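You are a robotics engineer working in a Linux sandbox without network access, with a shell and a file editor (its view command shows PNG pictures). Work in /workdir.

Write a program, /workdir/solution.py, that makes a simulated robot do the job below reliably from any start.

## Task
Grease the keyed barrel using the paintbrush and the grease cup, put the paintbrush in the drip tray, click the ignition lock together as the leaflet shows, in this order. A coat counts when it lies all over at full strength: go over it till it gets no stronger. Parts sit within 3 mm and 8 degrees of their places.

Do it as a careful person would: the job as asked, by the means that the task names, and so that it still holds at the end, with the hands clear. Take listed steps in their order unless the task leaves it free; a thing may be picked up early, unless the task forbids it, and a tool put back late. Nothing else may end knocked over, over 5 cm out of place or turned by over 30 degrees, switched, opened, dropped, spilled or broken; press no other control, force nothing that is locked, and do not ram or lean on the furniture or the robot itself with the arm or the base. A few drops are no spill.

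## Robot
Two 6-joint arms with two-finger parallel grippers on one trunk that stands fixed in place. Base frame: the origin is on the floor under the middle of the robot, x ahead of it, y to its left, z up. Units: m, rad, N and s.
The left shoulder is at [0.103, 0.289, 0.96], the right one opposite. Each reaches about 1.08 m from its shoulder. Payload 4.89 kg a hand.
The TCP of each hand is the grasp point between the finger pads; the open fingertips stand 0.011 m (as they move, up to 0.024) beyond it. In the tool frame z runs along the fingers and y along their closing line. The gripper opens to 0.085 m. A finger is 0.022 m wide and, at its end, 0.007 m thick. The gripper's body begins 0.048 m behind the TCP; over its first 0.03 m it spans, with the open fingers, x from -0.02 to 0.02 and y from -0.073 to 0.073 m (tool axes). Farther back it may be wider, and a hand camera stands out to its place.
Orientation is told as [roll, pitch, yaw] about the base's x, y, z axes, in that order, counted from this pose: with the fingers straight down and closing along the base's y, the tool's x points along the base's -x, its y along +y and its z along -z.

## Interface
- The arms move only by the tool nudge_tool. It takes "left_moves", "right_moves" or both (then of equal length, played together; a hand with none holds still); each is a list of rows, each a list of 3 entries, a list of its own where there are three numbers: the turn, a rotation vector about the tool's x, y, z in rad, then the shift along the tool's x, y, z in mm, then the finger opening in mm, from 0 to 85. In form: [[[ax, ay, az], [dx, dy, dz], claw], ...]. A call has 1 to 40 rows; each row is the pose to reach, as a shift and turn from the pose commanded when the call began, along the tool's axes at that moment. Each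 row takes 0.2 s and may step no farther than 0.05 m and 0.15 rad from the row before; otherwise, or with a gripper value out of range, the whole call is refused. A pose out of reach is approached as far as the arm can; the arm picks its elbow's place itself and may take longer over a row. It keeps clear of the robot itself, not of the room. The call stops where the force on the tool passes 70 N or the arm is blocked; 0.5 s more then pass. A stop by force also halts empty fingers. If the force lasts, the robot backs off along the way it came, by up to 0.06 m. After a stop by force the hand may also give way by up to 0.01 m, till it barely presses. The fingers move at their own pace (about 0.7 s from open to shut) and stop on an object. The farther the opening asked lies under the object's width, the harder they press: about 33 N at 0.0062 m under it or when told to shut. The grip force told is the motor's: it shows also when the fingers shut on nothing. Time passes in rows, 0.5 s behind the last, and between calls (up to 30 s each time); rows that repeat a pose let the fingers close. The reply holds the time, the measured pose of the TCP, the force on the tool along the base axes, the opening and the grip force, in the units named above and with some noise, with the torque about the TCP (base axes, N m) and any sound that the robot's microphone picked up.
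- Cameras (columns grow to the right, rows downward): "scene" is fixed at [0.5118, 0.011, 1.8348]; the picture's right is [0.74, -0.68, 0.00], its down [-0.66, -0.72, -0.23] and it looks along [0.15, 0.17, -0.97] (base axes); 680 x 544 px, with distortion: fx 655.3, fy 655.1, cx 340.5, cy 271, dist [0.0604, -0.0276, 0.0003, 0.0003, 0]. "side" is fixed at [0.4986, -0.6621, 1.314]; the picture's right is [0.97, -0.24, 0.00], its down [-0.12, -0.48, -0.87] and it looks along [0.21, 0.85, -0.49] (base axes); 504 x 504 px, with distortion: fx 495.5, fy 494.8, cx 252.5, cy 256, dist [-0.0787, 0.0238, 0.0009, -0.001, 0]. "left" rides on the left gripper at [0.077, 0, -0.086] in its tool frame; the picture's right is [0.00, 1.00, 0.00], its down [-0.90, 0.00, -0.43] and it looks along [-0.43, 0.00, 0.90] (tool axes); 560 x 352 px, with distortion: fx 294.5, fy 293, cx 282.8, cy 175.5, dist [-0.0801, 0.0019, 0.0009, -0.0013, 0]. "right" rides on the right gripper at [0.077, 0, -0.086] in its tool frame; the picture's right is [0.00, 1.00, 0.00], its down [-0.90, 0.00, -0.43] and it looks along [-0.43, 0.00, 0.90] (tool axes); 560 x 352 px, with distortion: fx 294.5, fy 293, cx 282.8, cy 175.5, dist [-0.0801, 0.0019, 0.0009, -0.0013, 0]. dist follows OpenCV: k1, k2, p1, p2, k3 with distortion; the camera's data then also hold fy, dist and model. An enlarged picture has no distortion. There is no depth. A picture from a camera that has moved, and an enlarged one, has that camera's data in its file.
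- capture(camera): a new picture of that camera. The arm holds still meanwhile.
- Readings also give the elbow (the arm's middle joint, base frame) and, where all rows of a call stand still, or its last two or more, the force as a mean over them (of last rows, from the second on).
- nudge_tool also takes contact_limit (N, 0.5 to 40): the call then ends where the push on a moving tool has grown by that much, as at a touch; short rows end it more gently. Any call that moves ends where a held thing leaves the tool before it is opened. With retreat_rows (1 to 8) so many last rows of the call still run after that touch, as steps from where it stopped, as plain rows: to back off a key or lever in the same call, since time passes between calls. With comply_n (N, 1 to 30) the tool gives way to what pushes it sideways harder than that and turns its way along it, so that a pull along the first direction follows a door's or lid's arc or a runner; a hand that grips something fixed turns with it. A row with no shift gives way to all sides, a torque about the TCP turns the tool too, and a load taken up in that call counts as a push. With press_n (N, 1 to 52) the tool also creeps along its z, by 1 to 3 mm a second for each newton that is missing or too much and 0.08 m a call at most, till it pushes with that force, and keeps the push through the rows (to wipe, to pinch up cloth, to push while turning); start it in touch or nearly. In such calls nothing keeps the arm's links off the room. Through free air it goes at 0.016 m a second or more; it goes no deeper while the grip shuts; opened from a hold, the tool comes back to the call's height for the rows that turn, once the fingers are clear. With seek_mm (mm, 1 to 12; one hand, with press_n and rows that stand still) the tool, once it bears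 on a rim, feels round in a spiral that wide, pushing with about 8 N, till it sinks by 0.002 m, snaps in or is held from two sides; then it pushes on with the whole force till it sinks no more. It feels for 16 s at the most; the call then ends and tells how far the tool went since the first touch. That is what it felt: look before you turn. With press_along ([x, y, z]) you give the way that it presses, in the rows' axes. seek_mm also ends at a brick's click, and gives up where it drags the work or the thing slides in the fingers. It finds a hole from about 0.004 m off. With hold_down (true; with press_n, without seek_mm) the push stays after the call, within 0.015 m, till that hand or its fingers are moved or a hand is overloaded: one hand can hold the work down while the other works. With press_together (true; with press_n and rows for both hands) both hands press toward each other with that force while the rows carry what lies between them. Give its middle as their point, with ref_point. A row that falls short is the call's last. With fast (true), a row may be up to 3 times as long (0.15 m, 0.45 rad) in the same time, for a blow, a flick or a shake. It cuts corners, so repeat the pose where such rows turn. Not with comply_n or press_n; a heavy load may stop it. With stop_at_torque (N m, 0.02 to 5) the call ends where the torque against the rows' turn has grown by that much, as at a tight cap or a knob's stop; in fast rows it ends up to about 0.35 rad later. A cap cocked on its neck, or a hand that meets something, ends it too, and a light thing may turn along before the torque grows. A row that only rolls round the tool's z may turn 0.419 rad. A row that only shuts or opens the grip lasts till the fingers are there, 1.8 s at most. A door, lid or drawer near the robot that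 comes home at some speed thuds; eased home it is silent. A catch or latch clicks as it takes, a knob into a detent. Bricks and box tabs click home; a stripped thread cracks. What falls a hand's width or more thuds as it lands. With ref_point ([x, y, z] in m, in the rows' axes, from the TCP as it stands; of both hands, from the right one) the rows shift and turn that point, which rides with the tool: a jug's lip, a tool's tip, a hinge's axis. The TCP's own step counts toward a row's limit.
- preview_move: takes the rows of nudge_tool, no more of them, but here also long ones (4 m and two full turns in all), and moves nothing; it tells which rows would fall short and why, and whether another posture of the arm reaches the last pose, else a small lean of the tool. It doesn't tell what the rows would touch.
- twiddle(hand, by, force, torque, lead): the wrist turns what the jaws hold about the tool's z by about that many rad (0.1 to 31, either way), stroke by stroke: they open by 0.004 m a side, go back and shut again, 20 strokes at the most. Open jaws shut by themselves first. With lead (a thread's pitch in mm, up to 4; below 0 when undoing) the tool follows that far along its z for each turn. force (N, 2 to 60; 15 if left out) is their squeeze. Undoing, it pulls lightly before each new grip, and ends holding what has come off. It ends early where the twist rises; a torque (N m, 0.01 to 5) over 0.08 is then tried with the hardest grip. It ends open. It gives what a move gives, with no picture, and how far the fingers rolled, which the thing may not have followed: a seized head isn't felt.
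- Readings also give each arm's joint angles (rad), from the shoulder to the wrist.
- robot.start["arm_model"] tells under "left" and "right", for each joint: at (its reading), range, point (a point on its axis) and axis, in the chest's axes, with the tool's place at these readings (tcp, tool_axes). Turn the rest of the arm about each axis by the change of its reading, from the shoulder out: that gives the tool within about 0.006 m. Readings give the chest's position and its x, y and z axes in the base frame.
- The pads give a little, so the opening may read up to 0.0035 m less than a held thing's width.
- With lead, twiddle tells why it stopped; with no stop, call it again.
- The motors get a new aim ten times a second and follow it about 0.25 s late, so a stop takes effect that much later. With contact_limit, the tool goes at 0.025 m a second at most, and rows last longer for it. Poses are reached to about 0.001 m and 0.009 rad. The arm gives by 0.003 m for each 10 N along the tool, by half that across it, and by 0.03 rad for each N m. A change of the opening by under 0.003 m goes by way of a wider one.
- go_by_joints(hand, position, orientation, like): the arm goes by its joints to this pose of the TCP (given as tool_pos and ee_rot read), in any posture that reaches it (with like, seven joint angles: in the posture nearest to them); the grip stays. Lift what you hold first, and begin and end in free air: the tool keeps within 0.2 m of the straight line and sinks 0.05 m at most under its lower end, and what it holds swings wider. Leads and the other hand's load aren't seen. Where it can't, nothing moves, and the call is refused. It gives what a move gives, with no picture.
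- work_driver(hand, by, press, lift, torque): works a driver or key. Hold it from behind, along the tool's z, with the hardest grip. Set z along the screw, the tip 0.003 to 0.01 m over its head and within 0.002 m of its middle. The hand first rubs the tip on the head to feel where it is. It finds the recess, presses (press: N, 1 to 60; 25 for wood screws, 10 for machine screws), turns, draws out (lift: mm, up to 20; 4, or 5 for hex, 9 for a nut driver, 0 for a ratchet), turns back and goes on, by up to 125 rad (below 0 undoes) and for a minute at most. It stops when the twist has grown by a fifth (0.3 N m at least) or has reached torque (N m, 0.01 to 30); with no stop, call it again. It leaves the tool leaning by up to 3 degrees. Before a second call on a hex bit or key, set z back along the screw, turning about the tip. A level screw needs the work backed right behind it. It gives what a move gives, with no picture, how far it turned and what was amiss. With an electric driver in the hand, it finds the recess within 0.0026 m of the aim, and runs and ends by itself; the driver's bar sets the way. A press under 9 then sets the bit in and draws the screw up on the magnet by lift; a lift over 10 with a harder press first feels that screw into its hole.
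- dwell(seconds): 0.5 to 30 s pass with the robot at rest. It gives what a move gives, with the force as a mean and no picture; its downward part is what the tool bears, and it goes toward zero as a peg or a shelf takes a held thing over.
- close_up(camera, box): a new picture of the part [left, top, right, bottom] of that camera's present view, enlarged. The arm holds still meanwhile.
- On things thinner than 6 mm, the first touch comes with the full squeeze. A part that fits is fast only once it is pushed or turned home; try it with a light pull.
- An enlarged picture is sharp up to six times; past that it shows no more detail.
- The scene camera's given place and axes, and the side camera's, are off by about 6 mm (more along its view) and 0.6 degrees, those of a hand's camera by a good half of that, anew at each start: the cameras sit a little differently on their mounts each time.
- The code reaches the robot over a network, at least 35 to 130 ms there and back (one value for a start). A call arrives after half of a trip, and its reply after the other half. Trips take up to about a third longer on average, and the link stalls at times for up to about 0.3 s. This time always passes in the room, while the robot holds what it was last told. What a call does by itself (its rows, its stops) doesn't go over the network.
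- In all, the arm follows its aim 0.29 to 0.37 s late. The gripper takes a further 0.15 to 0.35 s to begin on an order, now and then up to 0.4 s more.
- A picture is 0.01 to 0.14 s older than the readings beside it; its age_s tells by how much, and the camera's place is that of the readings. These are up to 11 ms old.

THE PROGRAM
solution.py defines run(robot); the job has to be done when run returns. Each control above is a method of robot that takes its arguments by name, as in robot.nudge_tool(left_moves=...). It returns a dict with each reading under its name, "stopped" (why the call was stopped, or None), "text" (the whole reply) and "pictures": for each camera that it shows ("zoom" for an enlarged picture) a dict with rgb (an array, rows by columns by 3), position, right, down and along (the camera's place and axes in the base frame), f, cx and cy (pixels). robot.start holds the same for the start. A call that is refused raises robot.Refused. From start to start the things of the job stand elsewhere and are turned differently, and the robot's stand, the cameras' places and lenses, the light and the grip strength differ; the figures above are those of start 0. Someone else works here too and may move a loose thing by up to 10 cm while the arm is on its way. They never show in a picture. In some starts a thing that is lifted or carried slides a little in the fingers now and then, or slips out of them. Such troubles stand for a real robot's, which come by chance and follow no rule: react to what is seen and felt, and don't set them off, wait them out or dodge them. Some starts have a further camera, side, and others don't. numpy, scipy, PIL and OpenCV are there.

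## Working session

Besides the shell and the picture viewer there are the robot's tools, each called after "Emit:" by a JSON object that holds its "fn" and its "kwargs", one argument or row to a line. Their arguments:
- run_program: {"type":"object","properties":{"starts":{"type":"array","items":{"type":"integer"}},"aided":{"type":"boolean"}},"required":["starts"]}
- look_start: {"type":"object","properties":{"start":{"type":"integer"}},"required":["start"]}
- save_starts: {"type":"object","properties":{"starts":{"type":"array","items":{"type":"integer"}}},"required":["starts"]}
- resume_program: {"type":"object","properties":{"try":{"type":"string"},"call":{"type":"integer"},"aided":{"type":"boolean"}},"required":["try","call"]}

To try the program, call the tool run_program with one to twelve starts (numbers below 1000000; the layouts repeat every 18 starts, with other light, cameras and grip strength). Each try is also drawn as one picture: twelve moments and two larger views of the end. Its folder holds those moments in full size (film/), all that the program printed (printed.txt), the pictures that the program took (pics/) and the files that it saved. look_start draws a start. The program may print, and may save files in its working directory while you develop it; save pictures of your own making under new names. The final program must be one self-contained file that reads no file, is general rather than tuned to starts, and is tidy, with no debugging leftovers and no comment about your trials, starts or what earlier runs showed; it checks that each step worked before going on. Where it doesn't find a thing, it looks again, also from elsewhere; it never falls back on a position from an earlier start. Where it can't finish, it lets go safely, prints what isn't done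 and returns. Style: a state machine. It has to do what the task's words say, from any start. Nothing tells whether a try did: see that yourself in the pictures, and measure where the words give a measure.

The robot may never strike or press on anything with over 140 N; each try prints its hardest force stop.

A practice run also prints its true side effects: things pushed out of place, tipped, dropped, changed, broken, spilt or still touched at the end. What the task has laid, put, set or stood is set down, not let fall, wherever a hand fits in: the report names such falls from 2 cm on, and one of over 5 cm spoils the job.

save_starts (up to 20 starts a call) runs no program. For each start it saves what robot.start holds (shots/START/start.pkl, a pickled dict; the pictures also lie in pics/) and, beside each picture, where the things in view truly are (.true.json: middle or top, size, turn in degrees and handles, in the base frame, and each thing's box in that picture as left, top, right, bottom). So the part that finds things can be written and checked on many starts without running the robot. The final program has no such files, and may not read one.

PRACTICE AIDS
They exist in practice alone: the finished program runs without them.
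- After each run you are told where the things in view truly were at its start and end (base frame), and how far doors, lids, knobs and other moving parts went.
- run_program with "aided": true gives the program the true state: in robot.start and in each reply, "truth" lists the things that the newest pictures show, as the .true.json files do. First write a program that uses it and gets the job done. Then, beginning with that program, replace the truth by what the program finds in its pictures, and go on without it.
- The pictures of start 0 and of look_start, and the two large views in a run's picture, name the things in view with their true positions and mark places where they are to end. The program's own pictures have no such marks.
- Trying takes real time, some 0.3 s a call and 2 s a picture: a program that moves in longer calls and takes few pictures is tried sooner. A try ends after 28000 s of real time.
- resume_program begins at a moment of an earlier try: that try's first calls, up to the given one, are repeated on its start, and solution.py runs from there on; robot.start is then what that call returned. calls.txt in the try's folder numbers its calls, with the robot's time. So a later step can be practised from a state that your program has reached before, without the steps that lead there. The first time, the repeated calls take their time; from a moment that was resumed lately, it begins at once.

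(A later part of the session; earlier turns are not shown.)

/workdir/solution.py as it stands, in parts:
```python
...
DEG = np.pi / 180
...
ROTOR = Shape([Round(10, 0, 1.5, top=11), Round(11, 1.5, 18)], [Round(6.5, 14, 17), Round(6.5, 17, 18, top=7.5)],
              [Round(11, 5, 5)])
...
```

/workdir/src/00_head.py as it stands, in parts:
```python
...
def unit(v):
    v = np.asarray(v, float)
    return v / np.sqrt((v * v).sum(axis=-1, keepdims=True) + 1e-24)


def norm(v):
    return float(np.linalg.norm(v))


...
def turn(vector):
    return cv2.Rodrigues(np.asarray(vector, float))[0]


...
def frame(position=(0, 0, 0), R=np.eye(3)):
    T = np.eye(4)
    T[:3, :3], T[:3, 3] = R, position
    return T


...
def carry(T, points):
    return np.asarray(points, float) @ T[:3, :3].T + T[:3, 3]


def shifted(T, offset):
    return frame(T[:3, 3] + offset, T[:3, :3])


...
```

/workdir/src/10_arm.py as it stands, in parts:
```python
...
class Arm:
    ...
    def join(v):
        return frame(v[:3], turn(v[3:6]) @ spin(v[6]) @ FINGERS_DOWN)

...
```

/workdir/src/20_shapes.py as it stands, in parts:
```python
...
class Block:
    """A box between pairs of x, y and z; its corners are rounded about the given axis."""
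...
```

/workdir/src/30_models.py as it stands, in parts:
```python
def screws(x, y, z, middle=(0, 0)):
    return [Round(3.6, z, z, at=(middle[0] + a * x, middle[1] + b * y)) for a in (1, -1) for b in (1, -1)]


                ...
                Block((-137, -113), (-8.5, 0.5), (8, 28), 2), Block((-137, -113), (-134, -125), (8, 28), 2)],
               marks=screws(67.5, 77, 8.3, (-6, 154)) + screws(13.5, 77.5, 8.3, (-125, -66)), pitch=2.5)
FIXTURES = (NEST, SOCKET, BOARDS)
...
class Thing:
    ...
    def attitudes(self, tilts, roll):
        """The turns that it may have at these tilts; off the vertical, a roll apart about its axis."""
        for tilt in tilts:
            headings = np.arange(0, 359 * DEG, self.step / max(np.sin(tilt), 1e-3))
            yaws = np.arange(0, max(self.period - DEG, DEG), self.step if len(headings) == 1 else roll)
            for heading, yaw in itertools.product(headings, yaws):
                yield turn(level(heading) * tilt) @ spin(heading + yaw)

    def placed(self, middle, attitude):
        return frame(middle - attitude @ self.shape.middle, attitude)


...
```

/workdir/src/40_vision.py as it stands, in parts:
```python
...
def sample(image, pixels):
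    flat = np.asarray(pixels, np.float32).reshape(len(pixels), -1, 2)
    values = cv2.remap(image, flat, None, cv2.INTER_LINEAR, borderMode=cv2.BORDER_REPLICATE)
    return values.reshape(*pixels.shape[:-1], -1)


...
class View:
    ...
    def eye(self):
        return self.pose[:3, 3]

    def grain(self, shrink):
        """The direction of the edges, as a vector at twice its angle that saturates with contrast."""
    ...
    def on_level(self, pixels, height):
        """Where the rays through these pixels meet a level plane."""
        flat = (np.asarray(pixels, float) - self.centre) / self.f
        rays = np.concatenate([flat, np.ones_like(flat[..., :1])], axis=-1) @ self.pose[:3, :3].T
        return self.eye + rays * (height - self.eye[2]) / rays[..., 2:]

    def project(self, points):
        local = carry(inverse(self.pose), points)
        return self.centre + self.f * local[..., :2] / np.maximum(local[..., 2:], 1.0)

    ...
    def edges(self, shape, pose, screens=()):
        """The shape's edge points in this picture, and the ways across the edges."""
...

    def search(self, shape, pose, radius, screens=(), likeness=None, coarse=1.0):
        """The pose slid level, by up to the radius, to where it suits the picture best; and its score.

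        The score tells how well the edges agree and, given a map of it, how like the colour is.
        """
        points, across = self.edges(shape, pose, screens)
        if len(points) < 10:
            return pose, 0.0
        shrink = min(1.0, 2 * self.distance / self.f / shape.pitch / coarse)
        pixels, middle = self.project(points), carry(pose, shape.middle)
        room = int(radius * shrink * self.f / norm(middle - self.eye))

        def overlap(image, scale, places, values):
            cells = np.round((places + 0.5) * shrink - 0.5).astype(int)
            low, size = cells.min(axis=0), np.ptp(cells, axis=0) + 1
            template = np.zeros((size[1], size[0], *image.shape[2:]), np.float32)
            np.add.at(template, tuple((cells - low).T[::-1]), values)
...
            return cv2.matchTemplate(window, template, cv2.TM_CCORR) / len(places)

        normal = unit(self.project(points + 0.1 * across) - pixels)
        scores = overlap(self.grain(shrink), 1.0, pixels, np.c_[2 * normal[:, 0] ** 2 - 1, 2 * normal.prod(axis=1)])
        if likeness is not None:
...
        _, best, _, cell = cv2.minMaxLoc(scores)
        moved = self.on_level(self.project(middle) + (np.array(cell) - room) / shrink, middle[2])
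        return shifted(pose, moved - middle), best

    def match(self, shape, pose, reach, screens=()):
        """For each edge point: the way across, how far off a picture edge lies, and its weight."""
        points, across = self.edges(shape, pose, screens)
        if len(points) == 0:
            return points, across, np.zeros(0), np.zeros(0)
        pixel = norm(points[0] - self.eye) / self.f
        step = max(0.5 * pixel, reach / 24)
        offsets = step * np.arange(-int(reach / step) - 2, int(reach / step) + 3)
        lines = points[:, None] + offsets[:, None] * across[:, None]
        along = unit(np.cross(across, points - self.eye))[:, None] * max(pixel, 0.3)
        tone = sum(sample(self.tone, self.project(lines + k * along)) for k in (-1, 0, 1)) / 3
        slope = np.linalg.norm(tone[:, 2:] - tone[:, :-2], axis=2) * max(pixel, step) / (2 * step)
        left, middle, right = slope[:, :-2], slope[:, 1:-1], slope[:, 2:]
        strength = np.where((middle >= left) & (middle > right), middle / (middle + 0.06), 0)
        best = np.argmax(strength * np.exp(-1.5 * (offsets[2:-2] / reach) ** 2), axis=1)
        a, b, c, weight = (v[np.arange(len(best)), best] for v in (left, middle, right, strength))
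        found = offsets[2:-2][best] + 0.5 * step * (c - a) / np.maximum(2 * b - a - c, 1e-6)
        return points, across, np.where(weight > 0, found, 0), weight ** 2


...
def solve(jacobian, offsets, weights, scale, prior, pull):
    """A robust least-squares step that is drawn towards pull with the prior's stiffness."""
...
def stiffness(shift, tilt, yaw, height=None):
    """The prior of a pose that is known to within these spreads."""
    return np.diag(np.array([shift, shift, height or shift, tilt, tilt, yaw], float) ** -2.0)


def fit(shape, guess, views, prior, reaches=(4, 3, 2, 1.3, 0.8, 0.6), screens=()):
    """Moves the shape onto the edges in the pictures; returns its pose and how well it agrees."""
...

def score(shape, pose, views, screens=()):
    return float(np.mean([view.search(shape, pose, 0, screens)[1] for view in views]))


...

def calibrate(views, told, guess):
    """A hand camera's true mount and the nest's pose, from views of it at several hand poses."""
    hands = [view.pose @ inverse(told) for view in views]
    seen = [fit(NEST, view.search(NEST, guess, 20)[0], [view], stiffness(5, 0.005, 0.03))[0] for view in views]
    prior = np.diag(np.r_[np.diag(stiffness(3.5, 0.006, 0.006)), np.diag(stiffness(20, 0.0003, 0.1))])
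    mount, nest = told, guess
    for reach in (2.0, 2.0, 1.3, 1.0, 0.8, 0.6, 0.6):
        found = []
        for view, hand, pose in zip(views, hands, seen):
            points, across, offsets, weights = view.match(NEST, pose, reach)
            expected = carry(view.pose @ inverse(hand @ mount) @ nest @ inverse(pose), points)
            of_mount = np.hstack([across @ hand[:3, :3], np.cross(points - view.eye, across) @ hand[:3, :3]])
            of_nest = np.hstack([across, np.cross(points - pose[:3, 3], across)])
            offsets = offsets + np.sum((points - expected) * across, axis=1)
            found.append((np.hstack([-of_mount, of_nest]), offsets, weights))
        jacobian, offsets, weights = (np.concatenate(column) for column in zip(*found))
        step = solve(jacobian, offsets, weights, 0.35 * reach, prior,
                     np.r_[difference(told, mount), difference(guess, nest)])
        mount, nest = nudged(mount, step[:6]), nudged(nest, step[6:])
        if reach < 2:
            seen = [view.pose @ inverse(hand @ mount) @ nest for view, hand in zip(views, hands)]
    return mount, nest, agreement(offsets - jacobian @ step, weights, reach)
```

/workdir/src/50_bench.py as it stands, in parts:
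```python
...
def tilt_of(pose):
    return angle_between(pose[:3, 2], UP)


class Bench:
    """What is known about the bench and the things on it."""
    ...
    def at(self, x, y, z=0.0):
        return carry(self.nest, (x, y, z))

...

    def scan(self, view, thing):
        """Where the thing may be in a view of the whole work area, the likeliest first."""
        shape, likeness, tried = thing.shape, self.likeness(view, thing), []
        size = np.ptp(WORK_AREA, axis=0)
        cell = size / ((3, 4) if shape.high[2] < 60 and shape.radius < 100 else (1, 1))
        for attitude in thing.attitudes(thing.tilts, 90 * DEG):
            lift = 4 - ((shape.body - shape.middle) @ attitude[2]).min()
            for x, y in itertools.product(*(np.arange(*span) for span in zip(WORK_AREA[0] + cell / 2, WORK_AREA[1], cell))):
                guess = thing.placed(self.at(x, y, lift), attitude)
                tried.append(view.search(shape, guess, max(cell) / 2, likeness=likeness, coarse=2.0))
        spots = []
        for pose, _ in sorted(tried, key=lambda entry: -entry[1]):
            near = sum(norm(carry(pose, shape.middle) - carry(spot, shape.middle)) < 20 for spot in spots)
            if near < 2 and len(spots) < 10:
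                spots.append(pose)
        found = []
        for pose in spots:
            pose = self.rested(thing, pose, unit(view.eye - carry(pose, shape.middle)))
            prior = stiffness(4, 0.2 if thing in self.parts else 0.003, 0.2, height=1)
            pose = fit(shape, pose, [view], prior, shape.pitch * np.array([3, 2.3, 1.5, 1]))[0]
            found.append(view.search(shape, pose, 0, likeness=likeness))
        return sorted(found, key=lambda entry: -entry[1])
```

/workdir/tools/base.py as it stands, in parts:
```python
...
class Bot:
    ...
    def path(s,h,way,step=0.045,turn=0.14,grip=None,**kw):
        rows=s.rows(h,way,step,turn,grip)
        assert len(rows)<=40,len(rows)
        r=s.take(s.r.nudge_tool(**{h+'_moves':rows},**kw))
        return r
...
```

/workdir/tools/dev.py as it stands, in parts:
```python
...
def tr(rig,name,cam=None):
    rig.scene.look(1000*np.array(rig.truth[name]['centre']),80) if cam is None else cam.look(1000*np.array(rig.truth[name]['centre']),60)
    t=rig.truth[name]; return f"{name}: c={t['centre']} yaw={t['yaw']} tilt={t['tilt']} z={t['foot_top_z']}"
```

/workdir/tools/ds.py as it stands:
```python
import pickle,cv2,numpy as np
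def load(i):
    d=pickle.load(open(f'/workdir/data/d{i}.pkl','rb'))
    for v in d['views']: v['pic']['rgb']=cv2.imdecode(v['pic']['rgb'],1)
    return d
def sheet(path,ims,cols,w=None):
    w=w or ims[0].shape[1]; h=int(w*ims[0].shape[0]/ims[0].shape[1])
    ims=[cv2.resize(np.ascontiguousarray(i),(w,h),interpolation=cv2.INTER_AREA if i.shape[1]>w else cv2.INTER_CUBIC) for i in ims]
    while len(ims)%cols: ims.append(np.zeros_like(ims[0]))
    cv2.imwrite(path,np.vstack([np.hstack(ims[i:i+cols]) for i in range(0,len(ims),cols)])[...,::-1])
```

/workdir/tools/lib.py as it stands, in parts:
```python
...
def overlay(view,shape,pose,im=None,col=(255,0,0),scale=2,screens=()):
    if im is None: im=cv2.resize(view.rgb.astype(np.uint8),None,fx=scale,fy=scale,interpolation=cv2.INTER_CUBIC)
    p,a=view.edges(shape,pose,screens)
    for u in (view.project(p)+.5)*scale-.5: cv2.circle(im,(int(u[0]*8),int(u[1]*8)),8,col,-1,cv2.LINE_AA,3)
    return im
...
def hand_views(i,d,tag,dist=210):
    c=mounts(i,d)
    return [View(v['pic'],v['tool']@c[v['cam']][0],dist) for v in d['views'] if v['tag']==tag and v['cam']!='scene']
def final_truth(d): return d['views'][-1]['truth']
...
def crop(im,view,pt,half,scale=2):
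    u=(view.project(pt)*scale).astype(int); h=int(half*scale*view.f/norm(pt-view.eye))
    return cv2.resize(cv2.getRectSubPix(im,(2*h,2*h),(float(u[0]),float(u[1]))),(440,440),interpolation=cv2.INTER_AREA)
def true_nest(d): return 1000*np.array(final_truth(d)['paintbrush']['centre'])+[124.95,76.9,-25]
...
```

```bash
cd /workdir; export OMP_NUM_THREADS=1 OPENBLAS_NUM_THREADS=1; python3 - <<'E'
s=open('src/40_vision.py').read()
a=s.index('    def search('); b=s.index('    def match(')
s=s[:a]+'''    def strokes(self, shape, pose, screens=()):
        """The pixels of the shape's edges and the grain that is expected at them."""
        points, across = self.edges(shape, pose, screens)
        pixels = self.project(points)
        normal = unit(self.project(points + 0.1 * across) - pixels)
        return pixels, np.c_[2 * normal[:, 0] ** 2 - 1, 2 * normal.prod(axis=1)]

    def shrink_for(self, shape, coarse=1.0):
        return min(1.0, 2 * self.distance / self.f / shape.pitch / coarse)

    def support(self, shape, pose, screens=()):
        """For each edge point, from -1 to 1, how well the picture bears it out."""
        pixels, expected = self.strokes(shape, pose, screens)
        if len(pixels) < 10:
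            return np.zeros(10)
        shrink = self.shrink_for(shape)
        return np.sum(sample(self.grain(shrink), (pixels + 0.5) * shrink - 0.5) * expected, axis=1)

    def search(self, shape, pose, radius, coarse=1.0, likeness=None, screens=()):
        """The pose slid level, by up to the radius, to where it suits the picture best; and its score.

        The score tells how well the edges agree and, given a map of that, how like the colour is.
        """
        pixels, expected = self.strokes(shape, pose, screens)
        if len(pixels) < 10:
            return pose, 0.0
        shrink, middle = self.shrink_for(shape, coarse), carry(pose, shape.middle)
        room = int(radius * shrink * self.f / norm(middle - self.eye))

        def overlap(image, scale, places, values):
            cells = np.round((places + 0.5) * shrink - 0.5).astype(int)
            low, size = cells.min(axis=0), np.ptp(cells, axis=0) + 1
            template = np.zeros((size[1], size[0], *image.shape[2:]), np.float32)
            np.add.at(template, tuple((cells - low).T[::-1]), values)
            window = cv2.warpAffine(image, np.c_[scale * np.eye(2), room - low], tuple(map(int, size + 2 * room)))
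            return cv2.matchTemplate(window, template, cv2.TM_CCORR) / len(places)

        scores = overlap(self.grain(shrink), 1.0, pixels, expected)
        if likeness is not None:
            scores *= overlap(likeness, shrink, self.project(carry(pose, shape.body)), 1.0)
        _, best, _, cell = cv2.minMaxLoc(scores)
        moved = self.on_level(self.project(middle) + (np.array(cell) - room) / shrink, middle[2])
        return shifted(pose, moved - middle), best

'''+s[b:]
a=s.index('def score('); b=s.index('def calibrate(')
s=s[:a]+'''class Sighting:
    """A pose with the mean and the net sum of the support that some views give it."""

    def __init__(self, shape, pose, views, screens=()):
        support = np.concatenate([view.support(shape, pose, screens) for view in views])
        self.pose, self.score, self.evidence = pose, support.mean(), np.sum(support - 0.25)


def recognise(shape, guesses, views, radius, prior, screens=(), keep=3):
    """The best sighting of a shape that lies within the radius of one of the guessed poses."""
    tried = []
    for guess in guesses:
        middle, normal, pull, total = carry(guess, shape.middle), 0.003 * np.eye(3), np.zeros(3), 0.0
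        for view in views:
            slid, value = view.search(shape, guess, radius, coarse=1.5)
            shift = slid[:3, 3] - guess[:3, 3]
            ray = unit(middle + shift - view.eye)
            across = np.eye(3) - np.outer(ray, ray)
            normal, pull, total = normal + across, pull + across @ shift, total + value
        tried.append((total, shifted(guess, np.linalg.solve(normal, pull))))
    tried.sort(key=lambda entry: -entry[0])
    poses = [fit(shape, pose, views, prior, screens=screens)[0] for _, pose in tried[:keep]]
    return max((Sighting(shape, pose, views, screens) for pose in poses), key=lambda seen: seen.evidence)


'''+s[b:]
open('src/40_vision.py','w').write(s)
s=open('src/50_bench.py').read()
s=s.replace("def scan(self, view, thing):","def scan(self, view, thing, tilts):").replace("thing.attitudes(thing.tilts, 90 * DEG)","thing.attitudes(tilts, 90 * DEG)")
s=s.replace("view.search(shape, guess, max(cell) / 2, likeness=likeness, coarse=2.0)","view.search(shape, guess, max(cell) / 2, 2.0, likeness)")
open('src/50_bench.py','w').write(s)
s=open('src/30_models.py').read()
s=s.replace('''               marks=screws(67.5''','''               [Block((-129.5, -120.5), (-135, 1), (21, 28))], screws(67.5''')
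open('src/30_models.py','w').write(s)
E
cat > tmp/t14.py <<'E'
import sys; sys.path.insert(0,'/workdir/tools')
from lib import *
for i in range(int(sys.argv[1]),18,2):
    d=load(i); b=Bench(); b.nest=frame(true_nest(d)); tr=final_truth(d); line=f'{i:2d} '
    for th in b.parts:
        t0=time.time(); t=tr[th.name]; c=1000*np.array(t['centre']); vs=hand_views(i,d,th.name); S=[]
        for tilts in((0,25*DEG),(90*DEG,),(np.pi,)):
            S.append(recognise(th.shape,[th.placed(c+[2,-2,3],R) for R in th.attitudes(tilts,30*DEG)],vs,8,stiffness(4,.25,.25)))
        k=int(np.argmax([s.evidence for s in S])); s=S[k]; th.pose=s.pose
        line+=f"|{th.name[-4:]} "+','.join(f'{x.evidence:.0f}' for x in S)+f" s{s.score:.2f} t{tilt_of(s.pose)/DEG:.0f}/{t['tilt']}"+('!!' if abs(tilt_of(s.pose)/DEG-t['tilt'])>4 else '')+(f' {time.time()-t0:.1f}s' if i==0 else '')
    print(line,flush=True); pickle.dump([t.pose for t in b.parts],open(f'data/close{i}.pkl','wb'))
E
time (python3 tmp/t14.py 0 > tmp/o0 & python3 tmp/t14.py 1 > tmp/o1; wait); sort -n tmp/o0 tmp/o1
```

```text
 0 |base 321,64,91 s0.65 t1/0 4.0s|otor 319,92,234 s0.82 t0/0 1.0s|ring 402,21,299 s0.89 t1/0 1.0s|sing 467,6,66 s0.70 t0/0 4.3s| cap 303,14,174 s0.80 t2/0 1.1s|rrel 155,-20,-34 s0.65 t0/0 2.9s
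 1 |base 401,50,126 s0.75 t0/0|otor 311,96,240 s0.81 t1/0|ring 396,91,281 s0.88 t0/0|sing 269,-23,28 s0.51 t0/0| cap 299,31,188 s0.79 t0/0|rrel 158,-51,-21 s0.66 t0/0
 2 |base 370,63,119 s0.71 t0/0|otor 309,100,235 s0.81 t0/0|ring 388,59,212 s0.88 t29/29|sing 325,12,45 s0.56 t0/0| cap 295,32,156 s0.81 t27/28|rrel 148,-38,23 s0.65 t1/0
 3 |base 367,78,121 s0.69 t1/0|otor 66,150,86 s0.63 t90/90|ring 401,59,296 s0.89 t1/0|sing 370,-28,45 s0.61 t1/0| cap 338,25,183 s0.87 t25/26|rrel 130,-58,15 s0.60 t0/0
 4 |base 366,42,110 s0.70 t0/0|otor 311,87,234 s0.82 t0/0|ring 406,46,300 s0.90 t1/0|sing 286,-27,6 s0.52 t0/0| cap 260,-2,167 s0.73 t1/0|rrel 131,-54,8 s0.60 t0/0
 5 |base 386,54,130 s0.72 t1/0|otor 82,164,87 s0.68 t90/90|ring 408,29,299 s0.90 t1/0|sing 393,-31,26 s0.63 t0/0| cap 297,58,192 s0.79 t0/0|rrel -20,124,-17 s0.50 t94/96
 6 |base 359,68,95 s0.68 t1/0|otor 72,155,84 s0.68 t90/89|ring 408,31,298 s0.90 t1/0|sing 461,-22,-30 s0.70 t0/0| cap 299,43,179 s0.78 t1/0|rrel 141,-68,9 s0.63 t0/0
 7 |base 302,40,85 s0.61 t0/0|otor 318,96,242 s0.83 t0/0|ring 405,55,298 s0.90 t0/0|sing 421,-7,10 s0.65 t0/0| cap 298,34,171 s0.78 t2/0|rrel 133,5,-23 s0.60 t1/0
 8 |base 313,26,97 s0.63 t2/2|otor 318,86,237 s0.82 t0/0|ring 358,74,172 s0.82 t30/29|sing 405,-24,6 s0.64 t0/0| cap 274,2,140 s0.74 t5/6|rrel 141,-75,7 s0.63 t1/0
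 9 |base 376,85,129 s0.71 t0/0|otor 85,154,92 s0.68 t91/90|ring 409,16,298 s0.90 t1/0|sing 384,-12,2 s0.62 t0/0| cap 287,32,146 s0.78 t16/17|rrel 157,-33,-30 s0.65 t1/0
10 |base 365,117,100 s0.69 t1/0|otor 317,89,236 s0.82 t0/0|ring 408,34,300 s0.90 t1/0|sing 361,-1,-82 s0.62 t0/0| cap 181,27,76 s0.58 t25/27|rrel 151,-55,15 s0.64 t1/0
11 |base 393,70,125 s0.75 t0/0|otor 319,98,233 s0.83 t1/0|ring 399,51,295 s0.89 t0/0|sing 308,40,-16 s0.55 t0/0| cap 311,49,186 s0.84 t16/16|rrel 7,92,-63 s0.43 t89/88
12 |base 367,66,125 s0.70 t0/0|otor 305,88,232 s0.80 t0/0|ring 371,69,260 s0.84 t6/5|sing 392,-46,-23 s0.63 t0/0| cap 312,41,183 s0.80 t0/0|rrel 160,-41,-5 s0.65 t1/0
13 |base 391,60,126 s0.74 t0/0|otor 311,84,235 s0.81 t0/0|ring 399,40,294 s0.88 t1/0|sing 454,-20,153 s0.70 t20/17| cap 317,33,187 s0.82 t1/0|rrel 163,-59,-20 s0.67 t1/0
14 |base 383,50,132 s0.72 t0/0|otor 315,109,229 s0.80 t0/0|ring 357,-12,197 s0.82 t18/18|sing 463,-12,21 s0.70 t0/0| cap 298,43,177 s0.79 t1/0|rrel 159,-46,-22 s0.66 t0/0
15 |base 387,73,96 s0.71 t0/0|otor 313,90,236 s0.82 t0/0|ring 402,3,298 s0.89 t1/0|sing 393,-32,17 s0.63 t0/0| cap 314,44,207 s0.82 t1/0|rrel 124,-51,13 s0.58 t0/0
16 |base 390,66,126 s0.73 t0/0|otor 311,80,233 s0.81 t0/0|ring 411,23,301 s0.90 t0/0|sing 383,-36,-33 s0.62 t0/0| cap 296,36,186 s0.80 t2/0|rrel 156,-52,-11 s0.67 t1/0
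17 |base 344,89,115 s0.67 t1/0|otor 313,92,233 s0.82 t1/0|ring 400,86,292 s0.89 t1/0|sing 261,-23,10 s0.50 t0/0| cap 301,35,192 s0.78 t2/0|rrel 123,-63,-24 s0.58 t0/0
real	1m42.485s
user	3m21.287s
sys	0m0.564s
```

```bash
cd /workdir; cat > tmp/t15.py <<'E'
import sys; sys.path.insert(0,'/workdir/tools')
from lib import *
ims=[]
for i in (3,5,6,9):
    d=load(i); p=pickle.load(open(f'data/close{i}.pkl','rb'))[1]; vs=hand_views(i,d,'contact rotor')
    f=p@frame([0,0,18],turn([np.pi,0,0])); f=recognise(ROTOR,[f],vs,3,stiffness(4,.25,.25))
    print(Sighting(ROTOR,p,vs).evidence,f.evidence)
    ims+=[crop(overlay(v,ROTOR,p),v,carry(p,ROTOR.middle),20) for v in vs]
sheet('tmp/a.png',ims,4,400)
E
python3 tmp/t15.py
```

```text
150.30631954617934 123.85328160721309
163.50709160104313 106.80867437269586
154.91417207674795 148.64848164140193
153.5941566903078 134.1854693760908
```

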